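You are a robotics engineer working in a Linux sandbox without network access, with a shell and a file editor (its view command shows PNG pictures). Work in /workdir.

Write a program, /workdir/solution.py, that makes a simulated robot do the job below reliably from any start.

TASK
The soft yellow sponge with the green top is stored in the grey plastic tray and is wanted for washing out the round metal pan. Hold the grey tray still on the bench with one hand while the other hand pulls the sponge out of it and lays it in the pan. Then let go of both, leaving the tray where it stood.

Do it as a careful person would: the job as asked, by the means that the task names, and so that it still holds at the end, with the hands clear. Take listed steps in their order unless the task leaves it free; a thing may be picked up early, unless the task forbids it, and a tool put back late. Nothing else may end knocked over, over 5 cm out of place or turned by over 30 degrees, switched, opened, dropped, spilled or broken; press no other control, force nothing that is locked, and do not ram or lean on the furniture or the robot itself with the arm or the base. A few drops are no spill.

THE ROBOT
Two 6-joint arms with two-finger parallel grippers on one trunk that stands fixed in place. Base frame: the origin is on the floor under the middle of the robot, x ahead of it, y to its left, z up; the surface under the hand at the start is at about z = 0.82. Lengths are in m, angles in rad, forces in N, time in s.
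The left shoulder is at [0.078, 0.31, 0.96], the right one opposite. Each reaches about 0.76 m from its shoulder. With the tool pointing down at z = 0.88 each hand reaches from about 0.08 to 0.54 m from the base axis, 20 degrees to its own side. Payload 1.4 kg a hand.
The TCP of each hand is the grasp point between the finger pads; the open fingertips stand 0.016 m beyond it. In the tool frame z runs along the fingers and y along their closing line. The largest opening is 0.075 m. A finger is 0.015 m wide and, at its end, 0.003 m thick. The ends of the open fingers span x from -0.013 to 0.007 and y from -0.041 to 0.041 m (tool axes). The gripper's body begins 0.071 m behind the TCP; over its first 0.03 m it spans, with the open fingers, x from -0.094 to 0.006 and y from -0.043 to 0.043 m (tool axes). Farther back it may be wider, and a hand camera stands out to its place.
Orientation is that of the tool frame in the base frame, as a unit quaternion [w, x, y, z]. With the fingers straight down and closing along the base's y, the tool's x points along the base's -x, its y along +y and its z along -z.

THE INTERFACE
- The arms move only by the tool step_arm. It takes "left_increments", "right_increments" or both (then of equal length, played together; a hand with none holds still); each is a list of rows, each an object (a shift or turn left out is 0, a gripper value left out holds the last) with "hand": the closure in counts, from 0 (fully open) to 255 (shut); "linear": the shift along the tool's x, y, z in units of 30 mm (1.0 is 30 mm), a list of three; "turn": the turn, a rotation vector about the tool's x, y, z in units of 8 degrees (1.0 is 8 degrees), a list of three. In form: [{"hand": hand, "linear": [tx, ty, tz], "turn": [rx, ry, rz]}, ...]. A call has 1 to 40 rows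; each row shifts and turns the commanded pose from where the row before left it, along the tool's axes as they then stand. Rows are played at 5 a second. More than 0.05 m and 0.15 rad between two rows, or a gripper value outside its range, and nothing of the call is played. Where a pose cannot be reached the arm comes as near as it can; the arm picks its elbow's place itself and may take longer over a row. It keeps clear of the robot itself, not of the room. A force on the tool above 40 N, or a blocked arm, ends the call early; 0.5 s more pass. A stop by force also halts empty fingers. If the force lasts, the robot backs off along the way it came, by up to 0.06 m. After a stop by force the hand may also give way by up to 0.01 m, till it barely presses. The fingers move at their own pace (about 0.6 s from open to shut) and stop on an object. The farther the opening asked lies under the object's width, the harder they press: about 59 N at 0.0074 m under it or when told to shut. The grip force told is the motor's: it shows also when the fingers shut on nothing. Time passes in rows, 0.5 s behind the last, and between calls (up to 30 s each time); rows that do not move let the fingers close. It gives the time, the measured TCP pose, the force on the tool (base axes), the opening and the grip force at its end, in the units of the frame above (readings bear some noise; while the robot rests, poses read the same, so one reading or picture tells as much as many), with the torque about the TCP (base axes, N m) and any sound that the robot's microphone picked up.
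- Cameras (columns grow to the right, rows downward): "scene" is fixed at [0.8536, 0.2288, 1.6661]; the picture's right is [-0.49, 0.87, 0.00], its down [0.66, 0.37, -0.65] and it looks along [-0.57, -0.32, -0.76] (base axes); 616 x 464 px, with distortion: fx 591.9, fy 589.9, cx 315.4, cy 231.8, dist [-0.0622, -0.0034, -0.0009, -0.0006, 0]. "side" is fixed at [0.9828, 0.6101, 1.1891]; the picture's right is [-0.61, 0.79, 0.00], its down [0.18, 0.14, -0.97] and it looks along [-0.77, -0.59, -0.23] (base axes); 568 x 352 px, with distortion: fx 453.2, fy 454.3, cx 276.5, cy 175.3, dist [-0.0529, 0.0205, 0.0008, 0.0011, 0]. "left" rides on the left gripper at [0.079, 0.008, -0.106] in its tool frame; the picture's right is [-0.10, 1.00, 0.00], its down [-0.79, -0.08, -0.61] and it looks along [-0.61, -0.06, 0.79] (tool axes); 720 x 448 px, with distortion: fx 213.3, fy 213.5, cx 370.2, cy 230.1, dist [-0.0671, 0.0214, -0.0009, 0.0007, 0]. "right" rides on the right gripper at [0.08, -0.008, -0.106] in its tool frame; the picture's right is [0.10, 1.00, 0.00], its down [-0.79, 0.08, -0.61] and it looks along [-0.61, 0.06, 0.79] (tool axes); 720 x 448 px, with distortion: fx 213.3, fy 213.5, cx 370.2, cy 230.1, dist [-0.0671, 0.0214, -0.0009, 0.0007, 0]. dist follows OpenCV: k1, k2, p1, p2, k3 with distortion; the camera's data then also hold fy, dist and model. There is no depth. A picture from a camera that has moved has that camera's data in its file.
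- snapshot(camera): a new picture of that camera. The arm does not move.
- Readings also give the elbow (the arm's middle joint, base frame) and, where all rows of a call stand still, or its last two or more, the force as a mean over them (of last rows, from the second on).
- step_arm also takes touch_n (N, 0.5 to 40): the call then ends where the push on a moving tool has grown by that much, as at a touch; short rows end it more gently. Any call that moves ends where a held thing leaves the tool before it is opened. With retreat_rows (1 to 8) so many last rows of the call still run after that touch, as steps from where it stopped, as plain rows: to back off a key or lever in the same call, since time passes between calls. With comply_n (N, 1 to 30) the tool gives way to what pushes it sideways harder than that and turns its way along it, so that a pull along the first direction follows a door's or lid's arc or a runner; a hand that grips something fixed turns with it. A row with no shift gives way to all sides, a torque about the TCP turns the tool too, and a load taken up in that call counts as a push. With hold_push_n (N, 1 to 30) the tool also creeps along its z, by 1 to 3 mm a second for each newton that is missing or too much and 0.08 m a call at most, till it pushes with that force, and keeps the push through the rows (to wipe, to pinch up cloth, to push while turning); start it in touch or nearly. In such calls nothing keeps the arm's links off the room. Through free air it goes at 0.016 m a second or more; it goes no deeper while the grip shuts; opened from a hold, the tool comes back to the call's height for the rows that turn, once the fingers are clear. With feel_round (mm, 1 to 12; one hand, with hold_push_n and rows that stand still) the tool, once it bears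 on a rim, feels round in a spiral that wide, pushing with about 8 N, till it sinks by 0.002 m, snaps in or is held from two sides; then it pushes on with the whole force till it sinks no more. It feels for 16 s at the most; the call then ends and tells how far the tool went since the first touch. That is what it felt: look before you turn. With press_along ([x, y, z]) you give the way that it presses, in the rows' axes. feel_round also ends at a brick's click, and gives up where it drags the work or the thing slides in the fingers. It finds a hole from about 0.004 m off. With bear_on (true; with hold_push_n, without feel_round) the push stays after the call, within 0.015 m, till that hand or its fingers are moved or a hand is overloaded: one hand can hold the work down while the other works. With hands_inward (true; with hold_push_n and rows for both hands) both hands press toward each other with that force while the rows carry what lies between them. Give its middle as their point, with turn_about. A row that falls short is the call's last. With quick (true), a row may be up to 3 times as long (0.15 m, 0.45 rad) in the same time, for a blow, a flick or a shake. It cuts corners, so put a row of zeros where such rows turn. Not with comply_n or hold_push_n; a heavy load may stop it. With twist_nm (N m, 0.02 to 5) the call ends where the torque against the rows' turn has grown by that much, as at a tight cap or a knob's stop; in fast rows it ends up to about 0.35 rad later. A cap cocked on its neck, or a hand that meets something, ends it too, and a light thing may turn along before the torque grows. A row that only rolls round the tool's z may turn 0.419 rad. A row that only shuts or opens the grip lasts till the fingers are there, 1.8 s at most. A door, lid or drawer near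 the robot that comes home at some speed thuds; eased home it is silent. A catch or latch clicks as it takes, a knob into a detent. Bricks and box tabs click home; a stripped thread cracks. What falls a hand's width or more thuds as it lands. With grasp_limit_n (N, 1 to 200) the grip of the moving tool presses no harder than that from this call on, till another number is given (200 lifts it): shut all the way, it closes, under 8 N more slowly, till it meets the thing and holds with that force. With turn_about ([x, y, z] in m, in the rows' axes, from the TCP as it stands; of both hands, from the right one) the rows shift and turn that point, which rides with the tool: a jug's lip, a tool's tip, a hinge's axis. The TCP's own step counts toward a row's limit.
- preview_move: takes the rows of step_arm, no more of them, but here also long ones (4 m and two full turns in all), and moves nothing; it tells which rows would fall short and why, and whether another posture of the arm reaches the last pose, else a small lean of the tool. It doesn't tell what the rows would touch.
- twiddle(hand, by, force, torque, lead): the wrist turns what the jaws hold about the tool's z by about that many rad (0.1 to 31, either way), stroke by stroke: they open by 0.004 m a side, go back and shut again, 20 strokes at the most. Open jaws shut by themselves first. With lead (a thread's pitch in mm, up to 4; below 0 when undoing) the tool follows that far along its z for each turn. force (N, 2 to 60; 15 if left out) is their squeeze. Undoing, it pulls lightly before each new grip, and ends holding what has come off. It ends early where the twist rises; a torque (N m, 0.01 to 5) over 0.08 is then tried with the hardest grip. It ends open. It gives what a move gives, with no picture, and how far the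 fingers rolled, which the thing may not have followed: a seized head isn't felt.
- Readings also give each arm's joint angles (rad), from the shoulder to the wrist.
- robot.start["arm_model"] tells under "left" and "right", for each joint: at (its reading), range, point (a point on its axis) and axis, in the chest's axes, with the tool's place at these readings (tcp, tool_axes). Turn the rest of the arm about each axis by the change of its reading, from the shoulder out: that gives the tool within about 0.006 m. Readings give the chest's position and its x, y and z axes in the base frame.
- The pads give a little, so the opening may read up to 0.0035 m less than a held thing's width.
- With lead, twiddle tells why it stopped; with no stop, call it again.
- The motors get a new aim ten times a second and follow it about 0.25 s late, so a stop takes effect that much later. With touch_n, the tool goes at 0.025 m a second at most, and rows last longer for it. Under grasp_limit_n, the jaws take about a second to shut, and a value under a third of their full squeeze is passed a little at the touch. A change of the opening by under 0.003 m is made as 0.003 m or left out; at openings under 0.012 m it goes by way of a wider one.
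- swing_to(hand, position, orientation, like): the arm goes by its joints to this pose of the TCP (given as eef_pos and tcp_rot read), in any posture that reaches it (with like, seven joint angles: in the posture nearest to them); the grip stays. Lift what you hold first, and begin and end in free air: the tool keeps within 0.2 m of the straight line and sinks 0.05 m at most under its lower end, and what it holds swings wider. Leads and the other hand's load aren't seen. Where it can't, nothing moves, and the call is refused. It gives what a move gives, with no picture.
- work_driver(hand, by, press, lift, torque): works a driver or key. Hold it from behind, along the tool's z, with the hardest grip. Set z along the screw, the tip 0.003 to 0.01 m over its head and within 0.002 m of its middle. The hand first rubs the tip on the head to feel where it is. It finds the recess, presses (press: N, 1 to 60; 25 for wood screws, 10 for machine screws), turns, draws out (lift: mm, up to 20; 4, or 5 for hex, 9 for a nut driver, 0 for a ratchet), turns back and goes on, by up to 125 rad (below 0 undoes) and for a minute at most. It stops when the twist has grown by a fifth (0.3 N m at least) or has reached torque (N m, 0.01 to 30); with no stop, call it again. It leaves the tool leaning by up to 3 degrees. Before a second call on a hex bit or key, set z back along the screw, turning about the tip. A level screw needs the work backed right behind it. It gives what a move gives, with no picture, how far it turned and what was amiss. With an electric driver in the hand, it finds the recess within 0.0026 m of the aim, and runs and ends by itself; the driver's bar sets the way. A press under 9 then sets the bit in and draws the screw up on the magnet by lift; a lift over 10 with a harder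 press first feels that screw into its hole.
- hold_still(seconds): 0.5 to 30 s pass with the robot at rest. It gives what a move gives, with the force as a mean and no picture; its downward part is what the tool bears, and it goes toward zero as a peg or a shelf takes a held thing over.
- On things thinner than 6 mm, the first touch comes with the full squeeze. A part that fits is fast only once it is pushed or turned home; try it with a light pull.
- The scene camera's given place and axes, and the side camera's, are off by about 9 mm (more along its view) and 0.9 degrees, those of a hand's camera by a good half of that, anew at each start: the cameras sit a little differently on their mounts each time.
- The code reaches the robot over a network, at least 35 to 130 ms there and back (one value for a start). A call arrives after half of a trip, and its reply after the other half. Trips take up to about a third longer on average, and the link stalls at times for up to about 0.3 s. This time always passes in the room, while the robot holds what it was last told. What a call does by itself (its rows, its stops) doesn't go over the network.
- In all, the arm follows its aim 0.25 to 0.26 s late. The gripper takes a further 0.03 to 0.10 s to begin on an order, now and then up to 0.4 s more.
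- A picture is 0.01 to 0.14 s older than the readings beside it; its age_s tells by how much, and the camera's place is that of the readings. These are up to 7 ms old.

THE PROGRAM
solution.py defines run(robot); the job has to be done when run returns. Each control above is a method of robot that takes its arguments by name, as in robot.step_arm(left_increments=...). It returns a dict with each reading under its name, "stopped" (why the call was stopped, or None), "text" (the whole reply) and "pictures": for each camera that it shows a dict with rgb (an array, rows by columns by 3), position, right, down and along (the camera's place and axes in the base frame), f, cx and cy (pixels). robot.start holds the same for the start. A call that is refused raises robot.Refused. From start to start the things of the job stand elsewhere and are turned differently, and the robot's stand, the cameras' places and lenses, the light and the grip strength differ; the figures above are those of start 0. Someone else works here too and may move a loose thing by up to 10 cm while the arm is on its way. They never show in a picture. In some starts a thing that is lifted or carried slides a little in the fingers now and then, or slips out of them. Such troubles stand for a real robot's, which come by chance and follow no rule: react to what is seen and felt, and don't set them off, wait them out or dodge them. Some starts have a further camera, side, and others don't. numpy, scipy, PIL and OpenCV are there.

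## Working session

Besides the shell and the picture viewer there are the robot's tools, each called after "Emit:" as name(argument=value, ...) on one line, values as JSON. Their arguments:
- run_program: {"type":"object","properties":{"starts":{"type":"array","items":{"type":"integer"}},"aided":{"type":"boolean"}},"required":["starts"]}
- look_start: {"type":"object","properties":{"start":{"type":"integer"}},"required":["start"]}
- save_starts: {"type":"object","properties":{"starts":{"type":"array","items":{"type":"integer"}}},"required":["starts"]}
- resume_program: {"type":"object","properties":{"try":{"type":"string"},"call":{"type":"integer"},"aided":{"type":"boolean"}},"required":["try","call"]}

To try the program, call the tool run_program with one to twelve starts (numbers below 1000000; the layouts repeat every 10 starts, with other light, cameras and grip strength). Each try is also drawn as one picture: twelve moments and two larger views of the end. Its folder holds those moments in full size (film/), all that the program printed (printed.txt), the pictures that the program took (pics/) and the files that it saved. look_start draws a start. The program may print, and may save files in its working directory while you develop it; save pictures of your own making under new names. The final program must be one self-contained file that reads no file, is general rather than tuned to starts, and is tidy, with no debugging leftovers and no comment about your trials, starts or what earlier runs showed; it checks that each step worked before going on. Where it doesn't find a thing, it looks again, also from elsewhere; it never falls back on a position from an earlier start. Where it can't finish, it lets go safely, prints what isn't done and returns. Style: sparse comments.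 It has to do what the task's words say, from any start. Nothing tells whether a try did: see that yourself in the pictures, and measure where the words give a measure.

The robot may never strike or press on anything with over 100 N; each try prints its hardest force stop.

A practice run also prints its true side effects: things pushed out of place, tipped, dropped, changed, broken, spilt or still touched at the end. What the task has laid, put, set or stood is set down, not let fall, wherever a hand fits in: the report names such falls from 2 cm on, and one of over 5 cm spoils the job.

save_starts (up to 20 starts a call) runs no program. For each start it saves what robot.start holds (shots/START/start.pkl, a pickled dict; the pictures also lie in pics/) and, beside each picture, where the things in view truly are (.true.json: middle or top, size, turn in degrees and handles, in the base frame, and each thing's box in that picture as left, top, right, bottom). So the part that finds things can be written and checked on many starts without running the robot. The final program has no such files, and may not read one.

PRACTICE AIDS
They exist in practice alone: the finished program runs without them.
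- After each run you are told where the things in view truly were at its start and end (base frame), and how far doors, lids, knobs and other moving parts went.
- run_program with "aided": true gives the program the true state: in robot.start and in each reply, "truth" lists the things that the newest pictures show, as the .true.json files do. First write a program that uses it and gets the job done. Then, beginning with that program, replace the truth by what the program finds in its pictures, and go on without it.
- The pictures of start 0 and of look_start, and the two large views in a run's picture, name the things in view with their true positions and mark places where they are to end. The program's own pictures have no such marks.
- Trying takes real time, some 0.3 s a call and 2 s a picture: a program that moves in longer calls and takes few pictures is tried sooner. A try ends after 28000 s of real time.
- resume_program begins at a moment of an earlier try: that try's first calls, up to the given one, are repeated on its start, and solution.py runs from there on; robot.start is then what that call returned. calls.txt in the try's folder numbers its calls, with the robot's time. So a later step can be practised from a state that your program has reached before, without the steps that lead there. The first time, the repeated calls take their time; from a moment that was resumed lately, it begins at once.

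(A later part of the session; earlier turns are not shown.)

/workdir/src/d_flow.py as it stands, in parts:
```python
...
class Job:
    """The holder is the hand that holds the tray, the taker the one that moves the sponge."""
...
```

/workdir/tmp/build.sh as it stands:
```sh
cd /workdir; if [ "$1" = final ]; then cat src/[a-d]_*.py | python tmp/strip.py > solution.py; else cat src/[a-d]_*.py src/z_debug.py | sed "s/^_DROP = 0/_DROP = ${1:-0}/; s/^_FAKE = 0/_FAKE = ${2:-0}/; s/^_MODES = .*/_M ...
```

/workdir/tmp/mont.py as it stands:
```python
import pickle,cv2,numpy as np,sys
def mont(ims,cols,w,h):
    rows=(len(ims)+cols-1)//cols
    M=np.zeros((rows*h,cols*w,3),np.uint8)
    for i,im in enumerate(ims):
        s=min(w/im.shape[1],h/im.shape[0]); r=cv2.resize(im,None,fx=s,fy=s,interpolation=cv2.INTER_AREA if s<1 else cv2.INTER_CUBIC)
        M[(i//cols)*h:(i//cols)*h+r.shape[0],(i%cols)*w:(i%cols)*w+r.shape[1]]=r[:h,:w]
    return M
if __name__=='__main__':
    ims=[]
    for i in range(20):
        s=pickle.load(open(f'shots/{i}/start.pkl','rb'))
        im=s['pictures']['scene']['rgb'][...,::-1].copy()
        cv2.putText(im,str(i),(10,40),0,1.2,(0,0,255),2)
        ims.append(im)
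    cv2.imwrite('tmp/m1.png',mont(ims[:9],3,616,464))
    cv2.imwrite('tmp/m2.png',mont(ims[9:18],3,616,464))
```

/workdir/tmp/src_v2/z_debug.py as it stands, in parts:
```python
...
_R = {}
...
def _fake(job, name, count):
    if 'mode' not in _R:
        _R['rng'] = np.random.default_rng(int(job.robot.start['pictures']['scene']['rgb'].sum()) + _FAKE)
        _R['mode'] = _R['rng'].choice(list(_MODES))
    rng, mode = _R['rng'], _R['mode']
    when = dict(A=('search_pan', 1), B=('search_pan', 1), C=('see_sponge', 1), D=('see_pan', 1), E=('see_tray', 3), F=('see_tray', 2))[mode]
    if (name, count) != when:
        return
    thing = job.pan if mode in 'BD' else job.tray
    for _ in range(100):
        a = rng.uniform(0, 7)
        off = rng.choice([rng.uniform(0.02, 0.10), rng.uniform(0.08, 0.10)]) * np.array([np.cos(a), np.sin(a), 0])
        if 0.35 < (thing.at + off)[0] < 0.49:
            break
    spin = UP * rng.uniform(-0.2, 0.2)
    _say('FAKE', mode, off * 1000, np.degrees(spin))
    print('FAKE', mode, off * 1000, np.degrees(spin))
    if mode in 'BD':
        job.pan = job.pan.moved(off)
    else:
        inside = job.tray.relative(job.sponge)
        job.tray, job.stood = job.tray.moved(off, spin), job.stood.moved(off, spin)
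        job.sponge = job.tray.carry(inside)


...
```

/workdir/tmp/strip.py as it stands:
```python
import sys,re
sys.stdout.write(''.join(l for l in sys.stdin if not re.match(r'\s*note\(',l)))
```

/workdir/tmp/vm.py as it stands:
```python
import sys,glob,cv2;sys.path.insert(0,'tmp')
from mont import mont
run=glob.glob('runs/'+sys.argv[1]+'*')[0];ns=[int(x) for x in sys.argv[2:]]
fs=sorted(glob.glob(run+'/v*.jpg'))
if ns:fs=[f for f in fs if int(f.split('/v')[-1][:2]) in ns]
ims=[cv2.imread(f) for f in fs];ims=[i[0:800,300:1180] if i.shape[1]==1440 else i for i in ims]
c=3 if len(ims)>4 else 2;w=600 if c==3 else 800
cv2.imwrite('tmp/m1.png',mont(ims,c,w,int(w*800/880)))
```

Emit:
run_program(starts=[20,21,23,25,28], aided=true)

```text
start 20: the program ran to its end; ended at 69 s after 43 calls; force stops 0; side effects: none; picture: runs/015_start20/film.png
truly, at the start (base frame, m): parts tray middle [0.392, 0.12, 0.84], turned 0.0 degrees; sponge middle [0.393, 0.12, 0.84]; soil pan middle [0.418, -0.186, 0.845], turned -18.0 degrees; battery cell middle [0.552, -0.22, 0.852], turned -70.0 degrees; circuit board middle [0.592, -0.1, 0.828], turned -89.0 degrees; red servo horn middle [0.593, 0.346, 0.863], turned to 50.0 degrees (shut -80.0, open 80.0); servo middle [0.59, 0.36, 0.838], turned -96.0 degrees; circuit board middle [0.592, 0.0, 0.828], turned -90.0 degrees; battery cell middle [0.552, -0.4, 0.852], turned -70.0 degrees; blue servo horn middle [0.587, 0.265, 0.863], turned to -40.0 degrees (shut -80.0, open 80.0); servo middle [0.59, 0.28, 0.838], turned -86.0 degrees; board programmer flash key middle [0.692, -0.125, 0.865], slid to -0.0 (shut 0.0, open 0.003); circuit board middle [0.592, 0.1, 0.828], turned -92.0 degrees; cell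 tester contact arm middle [0.724, -0.25, 0.935], turned to 110.0 degrees (shut 0.0, open 110.0)
truly, at the end (base frame, m): parts tray middle [0.392, 0.119, 0.84], turned 0.0 degrees; sponge middle [0.416, -0.189, 0.84]; soil pan middle [0.418, -0.186, 0.845], turned -18.0 degrees; battery cell middle [0.552, -0.22, 0.852], turned -70.0 degrees; circuit board middle [0.592, -0.1, 0.828], turned -89.0 degrees; battery cell middle [0.552, -0.4, 0.852], turned -70.0 degrees; blue servo horn middle [0.587, 0.265, 0.863], turned to -40.0 degrees (shut -80.0, open 80.0); servo middle [0.59, 0.28, 0.838], turned -86.0 degrees; board programmer flash key middle [0.692, -0.125, 0.865], slid to -0.0 (shut 0.0, open 0.003); circuit board middle [0.592, 0.0, 0.828], turned -90.0 degrees; circuit board middle [0.592, 0.1, 0.828], turned -92.0 degrees; cell tester contact arm middle [0.724, -0.25, 0.935], turned to 110.0 degrees (shut 0.0, open 110.0); red servo horn middle [0.593, 0.346, 0.863], turned to 50.0 degrees (shut -80.0, open 80.0); cell tester test key middle [0.702, -0.33, 0.867], slid to -0.0 (shut 0.0, open 0.003); servo middle [0.59, 0.36, 0.838], turned -96.0 degrees; board programmer firmware dial middle [0.742, -0.106, 0.872], turned to 0.0 degrees (shut 0.0, open 120.0)
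truly, parts that move: red servo horn turns from -80 (shut) to 80 (open) degrees: 50 at the start, 50 to 50 on the way, 50 at the end; blue servo horn turns from -80 (shut) to 80 (open) degrees: -40 at the start, -40 to -40 on the way, -40 at the end; board programmer flash key slides from 0 (shut) to 3 (open) mm: -0 at the start, -0 to -0 on the way, -0 at the end; cell tester contact arm turns from 0 (shut) to 110 (open) degrees: 110 at the start, 110 to 110 on the way, 110 at the end; board programmer safety lid turns from 0 (shut) to 100 (open) degrees: -0 at the start, -0 to -0 on the way, -0 at the end; board programmer firmware dial turns from 0 (shut) to 120 (open) degrees: 0 at the start, 0 to 0 on the way, 0 at the end; servo tester dial turns from 0 (shut) to 120 (open) degrees: 0 at the start, 0 to 0 on the way, 0 at the end; cell tester test key slides from 0 (shut) to 3 (open) mm: -0 at the start, -0 to -0 on the way, -0 at the end
FAKE A [ 33.5 -85.7   0. ] [0.  0.  4.7]
Not done: the tray does not stand where it stood.
The sponge lies in the pan.

start 21: the program ran to its end; ended at 88 s after 57 calls; force stops 0; side effects: none; picture: runs/015_start21/film.png
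truly, at the start (base frame, m): parts tray middle [0.452, 0.07, 0.84], turned 0.0 degrees; sponge middle [0.453, 0.07, 0.84]; soil pan middle [0.432, -0.317, 0.845], turned 1.0 degrees; red servo horn middle [0.593, 0.296, 0.863], turned to 50.0 degrees (shut -80.0, open 80.0); blue servo horn middle [0.587, 0.215, 0.863], turned to -40.0 degrees (shut -80.0, open 80.0); servo middle [0.59, 0.31, 0.838], turned -96.0 degrees; servo middle [0.59, 0.23, 0.838], turned -86.0 degrees; circuit board middle [0.592, -0.15, 0.828], turned -89.0 degrees; battery cell middle [0.612, -0.27, 0.852], turned -70.0 degrees; circuit board middle [0.592, -0.05, 0.828], turned -90.0 degrees; circuit board middle [0.592, 0.05, 0.828], turned -92.0 degrees; board programmer flash key middle [0.692, -0.175, 0.865], slid to -0.0 (shut 0.0, open 0.003); servo tester dial middle [0.7, 0.14, 0.882], turned to 0.0 degrees (shut 0.0, open 120.0)
truly, at the end (base frame, m): parts tray middle [0.452, 0.07, 0.84], turned 0.0 degrees; sponge middle [0.429, -0.319, 0.84]; soil pan middle [0.432, -0.317, 0.845], turned 1.0 degrees; battery cell middle [0.612, -0.27, 0.852], turned -70.0 degrees; battery cell middle [0.612, -0.45, 0.852], turned -70.0 degrees; cell tester test key middle [0.702, -0.38, 0.867], slid to -0.0 (shut 0.0, open 0.003); blue servo horn middle [0.587, 0.215, 0.863], turned to -40.0 degrees (shut -80.0, open 80.0); cell tester contact arm middle [0.724, -0.3, 0.935], turned to 110.0 degrees (shut 0.0, open 110.0); circuit board middle [0.592, 0.05, 0.828], turned -92.0 degrees; circuit board middle [0.592, -0.15, 0.828], turned -89.0 degrees; servo middle [0.59, 0.23, 0.838], turned -86.0 degrees; board programmer flash key middle [0.692, -0.175, 0.865], slid to -0.0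 (shut 0.0, open 0.003); circuit board middle [0.592, -0.05, 0.828], turned -90.0 degrees; red servo horn middle [0.593, 0.296, 0.863], turned to 50.0 degrees (shut -80.0, open 80.0); servo middle [0.59, 0.31, 0.838], turned -96.0 degrees; servo tester dial middle [0.7, 0.14, 0.882], turned to 0.0 degrees (shut 0.0, open 120.0)
truly, parts that move: red servo horn turns from -80 (shut) to 80 (open) degrees: 50 at the start, 50 to 50 on the way, 50 at the end; blue servo horn turns from -80 (shut) to 80 (open) degrees: -40 at the start, -40 to -40 on the way, -40 at the end; board programmer flash key slides from 0 (shut) to 3 (open) mm: -0 at the start, -0 to -0 on the way, -0 at the end; servo tester dial turns from 0 (shut) to 120 (open) degrees: 0 at the start, 0 to 0 on the way, 0 at the end; board programmer safety lid turns from 0 (shut) to 100 (open) degrees: -0 at the start, -0 to -0 on the way, -0 at the end; board programmer firmware dial turns from 0 (shut) to 120 (open) degrees: 0 at the start, 0 to 0 on the way, 0 at the end; cell tester contact arm turns from 0 (shut) to 110 (open) degrees: 110 at the start, 110 to 110 on the way, 110 at the end; cell tester test key slides from 0 (shut) to 3 (open) mm: -0 at the start, -0 to -0 on the way, -0 at the end
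FAKE E [-50.1  79.5   0. ] [0.  0.  3.5]
Setback: the tray has moved.
The sponge lies in the pan.

start 23: the program ran to its end; ended at 72 s after 48 calls; force stops 0; side effects: none; picture: runs/015_start23/film.png
truly, at the start (base frame, m): parts tray middle [0.43, 0.103, 0.84], turned 0.0 degrees; sponge middle [0.431, 0.103, 0.84]; soil pan middle [0.401, -0.177, 0.845], turned 103.0 degrees; battery cell middle [0.59, -0.237, 0.852], turned -70.0 degrees; circuit board middle [0.592, -0.15, 0.828], turned -89.0 degrees; red servo horn middle [0.593, 0.296, 0.863], turned to 50.0 degrees (shut -80.0, open 80.0); servo middle [0.59, 0.31, 0.838], turned -96.0 degrees; circuit board middle [0.592, -0.05, 0.828], turned -90.0 degrees; blue servo horn middle [0.587, 0.215, 0.863], turned to -40.0 degrees (shut -80.0, open 80.0); servo middle [0.59, 0.23, 0.838], turned -86.0 degrees; circuit board middle [0.592, 0.05, 0.828], turned -92.0 degrees; battery cell middle [0.59, -0.417, 0.852], turned -70.0 degrees; board programmer flash key middle [0.692, -0.175, 0.865], slid to -0.0 (shut 0.0, open 0.003); gear motor middle [0.62, 0.674, 0.839], turned -82.0 degrees
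truly, at the end (base frame, m): parts tray middle [0.431, 0.104, 0.84], turned 0.0 degrees; sponge middle [0.397, -0.177, 0.84]; soil pan middle [0.401, -0.177, 0.845], turned 103.0 degrees; battery cell middle [0.59, -0.237, 0.852], turned -70.0 degrees; circuit board middle [0.592, -0.15, 0.828], turned -89.0 degrees; blue servo horn middle [0.587, 0.215, 0.863], turned to -40.0 degrees (shut -80.0, open 80.0); servo middle [0.59, 0.23, 0.838], turned -86.0 degrees; red servo horn middle [0.593, 0.296, 0.863], turned to 50.0 degrees (shut -80.0, open 80.0); circuit board middle [0.592, -0.05, 0.828], turned -90.0 degrees; servo middle [0.59, 0.31, 0.838], turned -96.0 degrees; circuit board middle [0.592, 0.05, 0.828], turned -92.0 degrees; board programmer flash key middle [0.692, -0.175, 0.865], slid to -0.0 (shut 0.0, open 0.003); battery cell middle [0.59, -0.417, 0.852], turned -70.0 degrees; cell tester contact arm middle [0.724, -0.3, 0.935], turned to 110.0 degrees (shut 0.0, open 110.0); servo tester dial middle [0.7, 0.14, 0.882], turned to 0.0 degrees (shut 0.0, open 120.0); board programmer firmware dial middle [0.742, -0.156, 0.872], turned to 0.0 degrees (shut 0.0, open 120.0)
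truly, parts that move: red servo horn turns from -80 (shut) to 80 (open) degrees: 50 at the start, 50 to 50 on the way, 50 at the end; blue servo horn turns from -80 (shut) to 80 (open) degrees: -40 at the start, -40 to -40 on the way, -40 at the end; board programmer flash key slides from 0 (shut) to 3 (open) mm: -0 at the start, -0 to -0 on the way, -0 at the end; servo tester dial turns from 0 (shut) to 120 (open) degrees: 0 at the start, 0 to 0 on the way, 0 at the end; bench power supply output key slides from 0 (shut) to 3 (open) mm: -0 at the start, -0 to -0 on the way, -0 at the end; board programmer safety lid turns from 0 (shut) to 100 (open) degrees: -0 at the start, -0 to -0 on the way, -0 at the end; board programmer firmware dial turns from 0 (shut) to 120 (open) degrees: 0 at the start, 0 to 0 on the way, 0 at the end; cell tester contact arm turns from 0 (shut) to 110 (open) degrees: 110 at the start, 110 to 110 on the way, 110 at the end
FAKE A [42.6 71.7  0. ] [0.  0.  2.8]
Not done: the tray does not stand where it stood.
The sponge lies in the pan.

start 25: the program ran to its end; ended at 93 s after 64 calls; force stops 0; side effects: none; picture: runs/015_start25/film.png
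truly, at the start (base frame, m): parts tray middle [0.377, 0.12, 0.84], turned 0.0 degrees; sponge middle [0.378, 0.12, 0.84]; soil pan middle [0.393, -0.18, 0.845], turned 80.0 degrees; battery cell middle [0.537, -0.22, 0.852], turned -70.0 degrees; circuit board middle [0.592, -0.1, 0.828], turned -89.0 degrees; red servo horn middle [0.593, 0.346, 0.863], turned to 50.0 degrees (shut -80.0, open 80.0); servo middle [0.59, 0.36, 0.838], turned -96.0 degrees; circuit board middle [0.592, 0.0, 0.828], turned -90.0 degrees; battery cell middle [0.537, -0.4, 0.852], turned -70.0 degrees; servo middle [0.59, 0.28, 0.838], turned -86.0 degrees; board programmer flash key middle [0.692, -0.125, 0.865], slid to -0.0 (shut 0.0, open 0.003); circuit board middle [0.592, 0.1, 0.828], turned -92.0 degrees; cell tester contact arm middle [0.724, -0.25, 0.935], turned to 110.0 degrees (shut 0.0, open 110.0)
truly, at the end (base frame, m): parts tray middle [0.377, 0.119, 0.84], turned 0.0 degrees; sponge middle [0.389, -0.184, 0.84]; soil pan middle [0.393, -0.18, 0.845], turned 80.0 degrees; battery cell middle [0.537, -0.22, 0.852], turned -70.0 degrees; circuit board middle [0.592, -0.1, 0.828], turned -89.0 degrees; battery cell middle [0.537, -0.4, 0.852], turned -70.0 degrees; servo middle [0.59, 0.28, 0.838], turned -86.0 degrees; circuit board middle [0.592, 0.1, 0.828], turned -92.0 degrees; circuit board middle [0.592, 0.0, 0.828], turned -90.0 degrees; board programmer flash key middle [0.692, -0.125, 0.865], slid to -0.0 (shut 0.0, open 0.003); red servo horn middle [0.593, 0.346, 0.863], turned to 50.0 degrees (shut -80.0, open 80.0); cell tester contact arm middle [0.724, -0.25, 0.935], turned to 110.0 degrees (shut 0.0, open 110.0); servo middle [0.59, 0.36, 0.838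], turned -96.0 degrees; cell tester test key middle [0.702, -0.33, 0.867], slid to -0.0 (shut 0.0, open 0.003); board programmer firmware dial middle [0.742, -0.106, 0.872], turned to 0.0 degrees (shut 0.0, open 120.0); servo tester dial middle [0.7, 0.19, 0.882], turned to 0.0 degrees (shut 0.0, open 120.0)
truly, parts that move: red servo horn turns from -80 (shut) to 80 (open) degrees: 50 at the start, 50 to 50 on the way, 50 at the end; board programmer flash key slides from 0 (shut) to 3 (open) mm: -0 at the start, -0 to -0 on the way, -0 at the end; cell tester contact arm turns from 0 (shut) to 110 (open) degrees: 110 at the start, 110 to 110 on the way, 110 at the end; board programmer safety lid turns from 0 (shut) to 100 (open) degrees: -0 at the start, -0 to -0 on the way, -0 at the end; servo tester dial turns from 0 (shut) to 120 (open) degrees: 0 at the start, 0 to 0 on the way, 0 at the end; board programmer firmware dial turns from 0 (shut) to 120 (open) degrees: 0 at the start, 0 to 0 on the way, 0 at the end; cell tester test key slides from 0 (shut) to 3 (open) mm: -0 at the start, -0 to -0 on the way, -0 at the end
FAKE E [-10.4 -80.7   0. ] [-0.  -0.  -5.5]
Setback: the tray has moved.
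The sponge lies in the pan.

start 28: the program ran to its end; ended at 80 s after 49 calls; force stops 0; side effects: none; picture: runs/015_start28/film.png
truly, at the start (base frame, m): parts tray middle [0.377, 0.07, 0.84], turned 0.0 degrees; sponge middle [0.378, 0.07, 0.84]; soil pan middle [0.417, -0.278, 0.845], turned 18.0 degrees; battery cell middle [0.537, -0.27, 0.852], turned -70.0 degrees; red servo horn middle [0.593, 0.296, 0.863], turned to 50.0 degrees (shut -80.0, open 80.0); blue servo horn middle [0.587, 0.215, 0.863], turned to -40.0 degrees (shut -80.0, open 80.0); servo middle [0.59, 0.31, 0.838], turned -96.0 degrees; servo middle [0.59, 0.23, 0.838], turned -86.0 degrees; battery cell middle [0.537, -0.45, 0.852], turned -70.0 degrees; circuit board middle [0.592, -0.15, 0.828], turned -89.0 degrees; circuit board middle [0.592, -0.05, 0.828], turned -90.0 degrees; circuit board middle [0.592, 0.05, 0.828], turned -92.0 degrees; board programmer flash key middle [0.692, -0.175, 0.865], slid to -0.0 (shut 0.0, open 0.003); cell tester contact arm middle [0.724, -0.3, 0.935], turned to 110.0 degrees (shut 0.0, open 110.0); servo tester dial middle [0.7, 0.14, 0.882], turned to 0.0 degrees (shut 0.0, open 120.0)
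truly, at the end (base frame, m): parts tray middle [0.376, 0.07, 0.84], turned 1.0 degrees; sponge middle [0.414, -0.28, 0.84]; soil pan middle [0.417, -0.278, 0.845], turned 18.0 degrees; battery cell middle [0.537, -0.27, 0.852], turned -70.0 degrees; blue servo horn middle [0.587, 0.215, 0.863], turned to -40.0 degrees (shut -80.0, open 80.0); circuit board middle [0.592, 0.05, 0.828], turned -92.0 degrees; circuit board middle [0.592, -0.15, 0.828], turned -89.0 degrees; servo middle [0.59, 0.23, 0.838], turned -86.0 degrees; circuit board middle [0.592, -0.05, 0.828], turned -90.0 degrees; red servo horn middle [0.593, 0.296, 0.863], turned to 50.0 degrees (shut -80.0, open 80.0); servo middle [0.59, 0.31, 0.838], turned -96.0 degrees; board programmer flash key middle [0.692, -0.175, 0.865], slid to -0.0 (shut 0.0, open 0.003); battery cell middle [0.537, -0.45, 0.852], turned -70.0 degrees; servo tester dial middle [0.7, 0.14, 0.882], turned to 0.0 degrees (shut 0.0, open 120.0); board programmer safety lid middle [0.713, -0.052, 0.876], turned to -0.0 degrees (shut 0.0, open 100.0); cell tester contact arm middle [0.724, -0.3, 0.935], turned to 110.0 degrees (shut 0.0, open 110.0)
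truly, parts that move: red servo horn turns from -80 (shut) to 80 (open) degrees: 50 at the start, 50 to 50 on the way, 50 at the end; blue servo horn turns from -80 (shut) to 80 (open) degrees: -40 at the start, -40 to -40 on the way, -40 at the end; board programmer flash key slides from 0 (shut) to 3 (open) mm: -0 at the start, -0 to -0 on the way, -0 at the end; cell tester contact arm turns from 0 (shut) to 110 (open) degrees: 110 at the start, 110 to 110 on the way, 110 at the end; servo tester dial turns from 0 (shut) to 120 (open) degrees: 0 at the start, 0 to 0 on the way, 0 at the end; board programmer safety lid turns from 0 (shut) to 100 (open) degrees: -0 at the start, -0 to -0 on the way, -0 at the end; board programmer firmware dial turns from 0 (shut) to 120 (open) degrees: 0 at the start, 0 to 0 on the way, 0 at the end; cell tester test key slides from 0 (shut) to 3 (open) mm: -0 at the start, -0 to -0 on the way, -0 at the end
FAKE A [-18.   78.6   0. ] [-0.  -0.  -0.9]
Not done: the tray does not stand where it stood.
The sponge lies in the pan.
```

```bash
cd /workdir; python - <<'EOF'
p='src/z_debug.py';s=open(p).read()
s=s.replace("""F=('see_tray', 2))[mode]
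""","""F=('see_tray', 2)).get(mode)
""")
s+='''

def _mode(job):
    _fake(job, '', 0)
    return _R['mode']


if _FAKE:
    _scene, _see_pan = Job.scene, Job.see_pan

    def _blind(self):
        v = _scene(self)
        if _mode(self) == 'G':
            v.cues[:] = 0
            v.green[:] = -1
        return v

    Job.scene = _blind
    Job.see_pan = lambda self, view: _see_pan(self, view) and _mode(self) != 'H'
'''
open(p,'w').write(s)
EOF
sh tmp/build.sh 0 3 G
```

```text
1390 solution.py
```

Emit:
run_program(starts=[24,26], aided=true)

```text
start 24: the program ran to its end; ended at 79 s after 52 calls; force stops 0; side effects: none; picture: runs/016_start24/film.png
truly, at the start (base frame, m): parts tray middle [0.384, 0.02, 0.84], turned 0.0 degrees; sponge middle [0.384, 0.02, 0.84]; soil pan middle [0.442, -0.183, 0.845], turned -119.0 degrees; battery cell middle [0.544, -0.32, 0.852], turned -70.0 degrees; circuit board middle [0.592, -0.2, 0.828], turned -89.0 degrees; circuit board middle [0.592, -0.1, 0.828], turned -90.0 degrees; red servo horn middle [0.593, 0.246, 0.863], turned to 50.0 degrees (shut -80.0, open 80.0); battery cell middle [0.544, -0.5, 0.852], turned -70.0 degrees; servo middle [0.59, 0.26, 0.838], turned -96.0 degrees; board programmer flash key middle [0.692, -0.225, 0.865], slid to -0.0 (shut 0.0, open 0.003); circuit board middle [0.592, 0.0, 0.828], turned -92.0 degrees; first gear motor shaft middle [0.626, 0.575, 0.839], turned to -0.0 degrees (shut 0.0, open 360.0); blue servo horn middle [0.587, 0.165, 0.863], turned to -40.0 degrees (shut -80.0, open 80.0); cell tester contact arm middle [0.724, -0.35, 0.935], turned to 110.0 degrees (shut 0.0, open 110.0); gear motor middle [0.62, 0.624, 0.839], turned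 -82.0 degrees; servo middle [0.59, 0.18, 0.838], turned -86.0 degrees
truly, at the end (base frame, m): parts tray middle [0.385, 0.021, 0.84], turned 1.0 degrees; sponge middle [0.443, -0.185, 0.84]; soil pan middle [0.442, -0.183, 0.845], turned -119.0 degrees; blue servo horn middle [0.587, 0.165, 0.863], turned to -40.0 degrees (shut -80.0, open 80.0); battery cell middle [0.544, -0.32, 0.852], turned -70.0 degrees; circuit board middle [0.592, 0.0, 0.828], turned -92.0 degrees; circuit board middle [0.592, -0.1, 0.828], turned -90.0 degrees; circuit board middle [0.592, -0.2, 0.828], turned -89.0 degrees; servo middle [0.59, 0.18, 0.838], turned -86.0 degrees; red servo horn middle [0.593, 0.246, 0.863], turned to 50.0 degrees (shut -80.0, open 80.0); servo middle [0.59, 0.26, 0.838], turned -96.0 degrees; board programmer flash key middle [0.692, -0.225, 0.865], slid to -0.0 (shut 0.0, open 0.003); servo tester dial middle [0.7, 0.09, 0.882], turned to 0.0 degrees (shut 0.0, open 120.0); board programmer safety lid middle [0.713, -0.102, 0.876], turned to -0.0 degrees (shut 0.0, open 100.0); board programmer firmware dial middle [0.742, -0.206, 0.872], turned to 0.0 degrees (shut 0.0, open 120.0); battery cell middle [0.544, -0.5, 0.852], turned -70.0 degrees
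truly, parts that move: red servo horn turns from -80 (shut) to 80 (open) degrees: 50 at the start, 50 to 50 on the way, 50 at the end; board programmer flash key slides from 0 (shut) to 3 (open) mm: -0 at the start, -0 to -0 on the way, -0 at the end; first gear motor shaft turns from 0 (shut) to 360 (open) degrees: -0 at the start, -0 to -0 on the way, -0 at the end; blue servo horn turns from -80 (shut) to 80 (open) degrees: -40 at the start, -40 to -40 on the way, -40 at the end; cell tester contact arm turns from 0 (shut) to 110 (open) degrees: 110 at the start, 110 to 110 on the way, 110 at the end; board programmer safety lid turns from 0 (shut) to 100 (open) degrees: -0 at the start, -0 to -0 on the way, -0 at the end; board programmer firmware dial turns from 0 (shut) to 120 (open) degrees: 0 at the start, 0 to 0 on the way, 0 at the end; servo tester dial turns from 0 (shut) to 120 (open) degrees: 0 at the start, 0 to 0 on the way, 0 at the end
Not done: the tray does not stand where it stood.
The sponge lies in the pan.

start 26: the program ran to its end; ended at 74 s after 54 calls; force stops 0; side effects: none; picture: runs/016_start26/film.png
truly, at the start (base frame, m): parts tray middle [0.431, 0.07, 0.84], turned 0.0 degrees; sponge middle [0.432, 0.07, 0.84]; soil pan middle [0.436, -0.21, 0.845], turned 39.0 degrees; battery cell middle [0.591, -0.27, 0.852], turned -70.0 degrees; circuit board middle [0.642, -0.15, 0.828], turned -89.0 degrees; red servo horn middle [0.643, 0.296, 0.863], turned to 50.0 degrees (shut -80.0, open 80.0); servo middle [0.64, 0.31, 0.838], turned -96.0 degrees; circuit board middle [0.642, -0.05, 0.828], turned -90.0 degrees; blue servo horn middle [0.637, 0.215, 0.863], turned to -40.0 degrees (shut -80.0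, open 80.0); servo middle [0.64, 0.23, 0.838], turned -86.0 degrees; battery cell middle [0.591, -0.45, 0.852], turned -70.0 degrees
truly, at the end (base frame, m): parts tray middle [0.43, 0.069, 0.84], turned 0.0 degrees; sponge middle [0.431, -0.214, 0.84]; soil pan middle [0.436, -0.21, 0.845], turned 39.0 degrees; blue servo horn middle [0.637, 0.215, 0.863], turned to -40.0 degrees (shut -80.0, open 80.0); servo middle [0.64, 0.23, 0.838], turned -86.0 degrees; circuit board middle [0.642, 0.05, 0.828], turned -92.0 degrees; red servo horn middle [0.643, 0.296, 0.863], turned to 50.0 degrees (shut -80.0, open 80.0); servo middle [0.64, 0.31, 0.838], turned -96.0 degrees; battery cell middle [0.591, -0.27, 0.852], turned -70.0 degrees; circuit board middle [0.642, -0.05, 0.828], turned -90.0 degrees; servo tester dial middle [0.75, 0.14, 0.882], turned to 0.0 degrees (shut 0.0, open 120.0); circuit board middle [0.642, -0.15, 0.828], turned -89.0 degrees; board programmer safety lid middle [0.763, -0.052, 0.876], turned to -0.0 degrees (shut 0.0, open 100.0); battery cell middle [0.591, -0.45, 0.852], turned -70.0 degrees; board programmer flash key middle [0.742, -0.175, 0.865], slid to -0.0 (shut 0.0, open 0.003)
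truly, parts that move: red servo horn turns from -80 (shut) to 80 (open) degrees: 50 at the start, 50 to 50 on the way, 50 at the end; blue servo horn turns from -80 (shut) to 80 (open) degrees: -40 at the start, -40 to -40 on the way, -40 at the end; board programmer flash key slides from 0 (shut) to 3 (open) mm: -0 at the start, -0 to -0 on the way, -0 at the end; board programmer safety lid turns from 0 (shut) to 100 (open) degrees: -0 at the start, -0 to -0 on the way, -0 at the end; servo tester dial turns from 0 (shut) to 120 (open) degrees: 0 at the start, 0 to 0 on the way, 0 at the end; board programmer firmware dial turns from 0 (shut) to 120 (open) degrees: 0 at the start, 0 to 0 on the way, 0 at the end; cell tester contact arm turns from 0 (shut) to 110 (open) degrees: 110 at the start, 110 to 110 on the way, 110 at the end; cell tester test key slides from 0 (shut) to 3 (open) mm: -0 at the start, -0 to -0 on the way, -0 at the end
The sponge lies in the pan.
```

```bash
cd /workdir; grep search runs/016_start24/notes.txt runs/016_start26/notes.txt | cut -c1-120; for d in runs/01[345]_*; do grep "search tray" $d/notes.txt | sed -n '1p;$p' | awk '{printf "%s", substr($0, index($0,"[")) "  "}'; echo; done | cut -c1-110 | head -25; sh tmp/build.sh 0 3 H
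```

```text
runs/016_start24/notes.txt:1 search tray [0. 0. 0.] r[0. 0. 0.] s0.00
runs/016_start24/notes.txt:2 search tray [389.6  38.9 832.5] r[ 0.  -0.   1.9] s0.88
runs/016_start24/notes.txt:3 search pan [-100. -500.  820.] r[0. 0. 0.] s0.00
runs/016_start24/notes.txt:4 search pan [ 447.  -164.9  824.6] r[ 0. -0.  0.] s0.66
runs/016_start24/notes.txt:22 search tray [277.7 -71.6 820. ] r[ 0.   0.  -9.5] s0.00
runs/016_start24/notes.txt:23 search tray [375.1  28.8 820.1] r[ 0.   0.  -0.5] s0.83
runs/016_start26/notes.txt:1 search tray [0. 0. 0.] r[0. 0. 0.] s0.00
runs/016_start26/notes.txt:2 search tray [431.5  68.9 795.5] r[-0.   0.  -2.4] s0.88
runs/016_start26/notes.txt:3 search pan [-100. -500.  820.] r[0. 0. 0.] s0.00
runs/016_start26/notes.txt:4 search pan [ 431.5 -220.5  808.1] r[-0.  0.  0.] s0.99
runs/016_start26/notes.txt:22 search tray [294.5 -69.7 820. ] r[  0.    0.  -13.8] s0.00
runs/016_start26/notes.txt:23 search tray [434.2  72.6 812.3] r[-0.   0.  -1.8] s0.92
[443.8  56.1 831.9] r[0.  0.  0.2] s0.98  [440.8  55.2 829.7] r[-0.   0.   0.4] s0.88  
[362.3 143.9 813.1] r[-0.   0.  -0.5] s0.87  [359.2 151.2 806.4] r[-0.   0.  -0.2] s0.81  
[384.3  98.3 804.8] r[-0. -0.  1.] s0.88  [398.5  71.  823.9] r[ 0.   0.  -1.1] s0.91  
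[454.3  64.6 815.2] r[0.  0.  0.1] s1.00  [451.6  66.7 822.5] r[ 0.   0.  -0.3] s0.66  
[381.1  23.  805.3] r[-0.  -0.  -0.8] s0.91  [384.9  22.  807.8] r[-0.  -0.   0.7] s0.78  
[424.3 109.2 800.5] r[ 0.  -0.   0.8] s0.96  [425.2 110.3 801. ] r[ 0.  -0.   0.8] s0.90  
[379.4  71.5 800.2] r[-0.  -0.  -1.1] s0.85  [378.1  73.4 798.7] r[-0.  -0.   0.2] s0.78  
[404.6  61.9 816. ] r[ 0.  -0.   0.1] s0.95  [405.6  63.4 815.6] r[-0.  -0.   0.1] s0.90  
[385.7  27.3 804.1] r[-0.  -0.  -0.1] s0.89  [373.4  26.9 819.9] r[0. 0. 0.] s0.84  
[367.8 104.4 828.4] r[0.  0.  0.6] s0.94  [365.2 103.1 825.2] r[-0.   0.   0.7] s0.89  
[395.2 115.  816.4] r[-0.  -0.   0.4] s0.84  [396.3 113.5 818.3] r[ 0.  -0.   0.6] s0.78  
[444.2  62.6 817.9] r[ 0.  -0.  -0.1] s0.99  [444.6  62.9 817.7] r[ 0.  -0.   0.4] s0.94  
[405.1  91.6 803.8] r[-0. -0. -0.] s0.79  [407.4  90.5 805.7] r[-0.  -0.   0.6] s0.74  
[417.9 116.8 815. ] r[-0.   0.  -1.6] s0.92  [417.7 119.5 812.7] r[-0.   0.  -1.3] s0.92  
[383.3   6.  823.2] r[0.  0.  0.7] s0.94  [382.    4.9 822.1] r[-0.  -0.   0.4] s0.86  
[370.3 131.3 797.4] r[-0.  -0.   0.4] s0.85  [370.  132.3 795.6] r[-0.  -0.   0.3] s0.73  
[427.9  67.3 810.6] r[-0.  -0.  -0.2] s0.75  [431.6  67.9 815.8] r[-0.  -0.   0.2] s0.71  
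[409.1  30.  820.5] r[-0.   0.  -0.5] s0.87  [405.8  30.7 817.4] r[ 0.  -0.  -0.9] s0.82  
[360.8  90.2 777.8] r[-0.  -0.  -0.6] s0.77  [362.6  88.7 783.4] r[-0.  -0.   0.4] s0.63  
[403.7  60.9 820.2] r[0.  0.  0.6] s0.87  [404.1  60.8 819.2] r[-0.  -0.   0.8] s0.77  
[382.3 128.5 825.7] r[-0.   0.   0.1] s0.88  [380.4 131.2 822.1] r[-0.   0.   0.2] s0.78  
[428.2  81.6 808. ] r[-0.   0.  -0.8] s0.92  [428.   82.  807.4] r[-0. -0. -1.] s0.84  
[436.6 110.8 825.1] r[0. 0. 0.] s1.00  [437.3 111.4 824. ] r[0.  0.  0.6] s0.86  
[381.2 111.9 819.6] r[0.  0.  0.4] s0.85  [380.8 110.8 817.3] r[ 0.  -0.   0.6] s0.77  
[360.1  62.  778.5] r[-0.  -0.   0.1] s0.71  [376.8  72.7 824.6] r[ 0.  0. -1.] s0.82  
1390 solution.py
```

Emit:
run_program(starts=[27], aided=true)

```text
start 27: the program ran to its end; ended at 123 s after 85 calls; force stops 0; side effects: none; picture: runs/017_start27/film.png
truly, at the start (base frame, m): parts tray middle [0.405, 0.02, 0.84], turned 0.0 degrees; sponge middle [0.405, 0.02, 0.84]; soil pan middle [0.421, -0.223, 0.845], turned 119.0 degrees; battery cell middle [0.565, -0.32, 0.852], turned -70.0 degrees; red servo horn middle [0.593, 0.246, 0.863], turned to 50.0 degrees (shut -80.0, open 80.0); servo middle [0.59, 0.26, 0.838], turned -96.0 degrees; circuit board middle [0.592, -0.2, 0.828], turned -89.0 degrees; servo middle [0.59, 0.18, 0.838], turned -86.0 degrees; circuit board middle [0.592, -0.1, 0.828], turned -90.0 degrees; battery cell middle [0.565, -0.5, 0.852], turned -70.0 degrees; board programmer flash key middle [0.692, -0.225, 0.865], slid to -0.0 (shut 0.0, open 0.003); circuit board middle [0.592, 0.0, 0.828], turned -92.0 degrees; cell tester contact arm middle [0.724, -0.35, 0.935], turned to 110.0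 degrees (shut 0.0, open 110.0); board programmer safety lid middle [0.713, -0.102, 0.876], turned to -0.0 degrees (shut 0.0, open 100.0); board programmer firmware dial middle [0.742, -0.206, 0.872], turned to 0.0 degrees (shut 0.0, open 120.0)
truly, at the end (base frame, m): parts tray middle [0.404, 0.02, 0.84], turned 1.0 degrees; sponge middle [0.407, 0.022, 0.84]; soil pan middle [0.421, -0.223, 0.845], turned 119.0 degrees; circuit board middle [0.592, 0.0, 0.828], turned -92.0 degrees; circuit board middle [0.592, -0.1, 0.828], turned -90.0 degrees; servo middle [0.59, 0.18, 0.838], turned -86.0 degrees; circuit board middle [0.592, -0.2, 0.828], turned -89.0 degrees; servo tester dial middle [0.7, 0.09, 0.882], turned to 0.0 degrees (shut 0.0, open 120.0); red servo horn middle [0.593, 0.246, 0.863], turned to 50.0 degrees (shut -80.0, open 80.0); board programmer safety lid middle [0.713, -0.102, 0.876], turned to -0.0 degrees (shut 0.0, open 100.0); servo middle [0.59, 0.26, 0.838], turned -96.0 degrees; board programmer flash key middle [0.692, -0.225, 0.865], slid to -0.0 (shut 0.0, open 0.003); battery cell middle [0.565, -0.32, 0.852], turned -70.0 degrees; board programmer firmware dial middle [0.742, -0.206, 0.872], turned to 0.0 degrees (shut 0.0, open 120.0)
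truly, parts that move: red servo horn turns from -80 (shut) to 80 (open) degrees: 50 at the start, 50 to 50 on the way, 50 at the end; board programmer flash key slides from 0 (shut) to 3 (open) mm: -0 at the start, -0 to -0 on the way, -0 at the end; cell tester contact arm turns from 0 (shut) to 110 (open) degrees: 110 at the start, 110 to 110 on the way, 110 at the end; board programmer safety lid turns from 0 (shut) to 100 (open) degrees: -0 at the start, -0 to -0 on the way, -0 at the end; board programmer firmware dial turns from 0 (shut) to 120 (open) degrees: 0 at the start, 0 to 0 on the way, 0 at the end; servo tester dial turns from 0 (shut) to 120 (open) degrees: 0 at the start, 0 to 0 on the way, 0 at the end; blue servo horn turns from -80 (shut) to 80 (open) degrees: -40 at the start, -40 to -40 on the way, -40 at the end; cell tester test key slides from 0 (shut) to 3 (open) mm: -0 at the start, -0 to -0 on the way, -0 at the end
Setback: the pan has moved.
Setback: the pan has moved.
Setback: the pan has moved.
Setback: the pan has moved.
Setback: the pan has moved.
Setback: the pan has moved.
Setback: the pan has moved.
Setback: the pan has moved.
Setback: the pan has moved.
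Setback: the pan has moved.
Not done: the sponge is not laid in the pan.
```

```bash
cd /workdir; python - <<'EOF'
import glob,re,numpy as np,collections
S=collections.defaultdict(list)
for d in sorted(glob.glob('runs/01[013456]_*')):
    rel=False;seen=0
    for l in open(d+'/notes.txt'):
        m=re.match(r'(\d+) (search )?(tray|pan|sponge) .*? s(\d\.\d\d)',l)
        if l.startswith('at right'):seen+=1
        if m:
            k=(m[2] or '')+m[3]+(' held' if seen in(2,3) and not m[2] else ' after' if seen>=4 else '')
            if float(m[4])>0:S[k].append((float(m[4]),d[5:],m[1]))
for k,v in S.items():
    v.sort();print(k,len(v),'median',v[len(v)//2][0],v[:5])
EOF
```

```text
tray 371 median 0.96 [(0.63, '014_start7', '5'), (0.78, '013_start764', '5'), (0.8, '011_start17', '4'), (0.81, '010_start7', '4'), (0.81, '014_start2', '12')]
sponge held 132 median 0.96 [(0.71, '013_start1031', '12'), (0.76, '013_start1031', '14'), (0.77, '014_start3', '17'), (0.77, '015_start21', '20'), (0.79, '013_start53', '16')]
pan held 88 median 0.98 [(0.79, '015_start23', '15'), (0.82, '014_start5', '17'), (0.85, '015_start23', '13'), (0.87, '013_start123450', '15'), (0.87, '013_start53', '17')]
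search tray 36 median 0.88 [(0.71, '015_start28', '1'), (0.75, '014_start6', '1'), (0.77, '014_start8', '1'), (0.79, '014_start2', '1'), (0.8, '014_start2', '6')]
search pan 36 median 0.97 [(0.66, '016_start24', '4'), (0.7, '013_start9185', '2'), (0.81, '014_start5', '2'), (0.86, '013_start48017', '2'), (0.86, '013_start53', '2')]
pan after 54 median 0.98 [(0.78, '014_start4', '16'), (0.81, '015_start23', '16'), (0.82, '013_start123450', '16'), (0.82, '016_start24', '18'), (0.83, '013_start764', '16')]
sponge after 54 median 0.93 [(0.84, '013_start123450', '17'), (0.85, '014_start5', '21'), (0.85, '014_start6', '23'), (0.85, '015_start28', '17'), (0.86, '016_start26', '19')]
search tray after 30 median 0.82 [(0.49, '015_start28', '20'), (0.51, '013_start764', '20'), (0.59, '013_start2742', '20'), (0.63, '014_start8', '21'), (0.66, '013_start326', '20')]
pan 3 median 0.94 [(0.94, '013_start598', '9'), (0.94, '014_start8', '9'), (0.95, '014_start2', '14')]
sponge 3 median 0.92 [(0.92, '013_start598', '11'), (0.92, '014_start8', '11'), (0.93, '014_start2', '16')]
```

```bash
cd /workdir; sed -n 7,24p runs/013_start598/notes.txt | cut -c1-170; echo; sed -n 7,24p runs/014_start8/notes.txt | cut -c1-170; python tmp/vm.py 013_start598 7 8 10 11
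```

```text
6 tray [375.6  65.7 820.8] r[-0.   0.6  0.4] s0.85 | sp [ 1.9 -0.3] -2.5
7 tray [375.7  66.8 821.7] r[-0.2  0.5  0.6] s0.85 | sp [0. 0.] 0.0
8 tray [381.   67.5 820.4] r[0.4 0.3 0.4] s0.97 | sp [0. 0.] 0.0
at left [-0.2  0.1  2.1] [-0.  -0.4 -0.2] F [-0.5  0.3  2.4] w 20.5 0.1
at left [-0.7  0.2  1.2] [-0.1 -0.4 -0.1] F [-1.  -0.1  1.1] w 4.0 11.2
9 pan [ 426.2 -284.6  813.5] r[ 0.4 -1.3  0. ] s0.94
10 tray [377.8  66.7 824.1] r[0.2 1.4 0.9] s0.98 | sp [0. 0.] 0.0
11 sponge [381.  71. 821.] r[ 0.6 -0.5  0.4] s0.92 mid [380.9  70.8 837.5]
plan 21.0 [-74.2  27.7  40.1] [-90.1   0.4 -56.1] [ 4.1  3.4 31.8] [-0.1  9.6 -8.5] [ 7.2 -6.  36. ]
12 tray [374.8  66.1 822.4] r[-0.5  1.5  0.7] s0.94 | sp [1.3 1.5] 0.5
13 tray [374.3  69.9 819. ] r[ 1.6 -1.6  0.8] s0.89 | sp [2.3 1.2] 0.1
at right [-0.2 -0.5  0.2] [-0.2 -0.4  0.3] F [ 0.3 -0.5  1.3] w 74.9 0.1
at right [ 0.2 -0.7 -1.8] [-0.2 -0.4 -0. ] F [ 0.1 -0.7  1.1] w 53.8 4.0
14 sponge [377.5  68.9 822.6] r[ 0.3 -0.4  0.5] s0.97 mid [377.4  68.9 839.1] [ 1.6 -1.5 27.3] [ 0.3  9.1 -8.5] [-0.2 -0.5 31. ] [ 0.4  8.8 -8.4] 0.0538 4.0
at right [-0.9 -1.5 -3.8] [-0.7  0.4  0.1] F [ 0.5  1.  -2. ] w 53.8 4.5
plan 25.0 [-74.5  27.4  40.1] [-90.2   0.3 -56.1] [  41.1 -353.8   32.9] [-0.6  5.  -8. ] [ 7.2 -3.1 36. ]
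15 sponge [ 408.5 -208.   890.3] r[-4.3  1.6  0.4] s1.00 mid [ 408.9 -206.8  906.7] [ 0.8 -2.  29.6] [-0.1  9.4 -9.1] [ 1.6 -1.5 27.3] [ 0.3  9.1 -8.5] 0.0538 4.2
16 pan [ 420.6 -286.1  825.1] r[-0.1 -0.5 -0. ] s1.00

4 tray [380.   79.5 824.2] r[-0.1 -1.3  1.1] s0.98 | sp [ 1.6 -0.1] -1.0
plan 18.6 [-73.5  27.5  38.9] [-90.   0. -56.] [ 1.6 -0.1 34.8] [-1.  9. -8.] [ 7.  -5.8 36. ]
5 tray [377.   63.8 821.8] r[-0.4 -0.4  0.1] s0.94 | sp [ 1.7 -1.8] -0.9
6 tray [376.3  65.9 820.2] r[ 0.3 -0.   0.5] s0.84 | sp [ 2.  -1.9] -1.2
7 tray [376.1  65.8 821.1] r[-0.3  0.3  0.2] s0.84 | sp [0. 0.] -0.0
8 tray [380.6  66.1 820.5] r[0.1 0.1 0.1] s0.96 | sp [0. 0.] 0.0
at left [-1.2 -0.9  1.6] [-0.4 -0.4  0.2] F [0.8 1.  0.7] w 20.7 0.0
   TRUTH sponge [379.  81. 840.]   0.856
at left [-1.8 -1.4  1.4] [-0.4 -0.3 -0. ] F [-0.3  1.   0.7] w 3.7 13.7
9 pan [ 423.7 -285.4  815.3] r[ 0.6 -1.2  0. ] s0.94
FAKE D [ -8.4 -93.7   0. ] [-0.  -0.  -0.4]
10 tray [377.7  65.3 820.3] r[-0.  1.  1.] s0.91 | sp [0. 0.] 0.0
11 sponge [383.6  79.9 822.1] r[ 1.7 -0.7 11.3] s0.92 mid [383.5  79.4 838.5]
plan 15.8 [-75.3  26.   40.3] [-90.    0.3 -56.4] [ 7.3  9.6 32.8] [11.2 10.6 -8.8] [ 8.3 -5.2 36. ]
12 tray [376.9  70.  817.6] r[ 3.2 -3.  -0.1] s0.91 | sp [ 5.5 12.3] 11.2
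13 tray [374.8  66.3 827.6] r[-4.2  3.2  0.6] s0.94 | sp [ 4.2 12.3] 11.5
   TRUTH parts tray [375.  70. 840.] 1.0 0 
at right [-2.3 -3.1 -0.2] [-0.7  0.1  0. ] F [0.9 0.1 2.6] w 74.8 0.2
```

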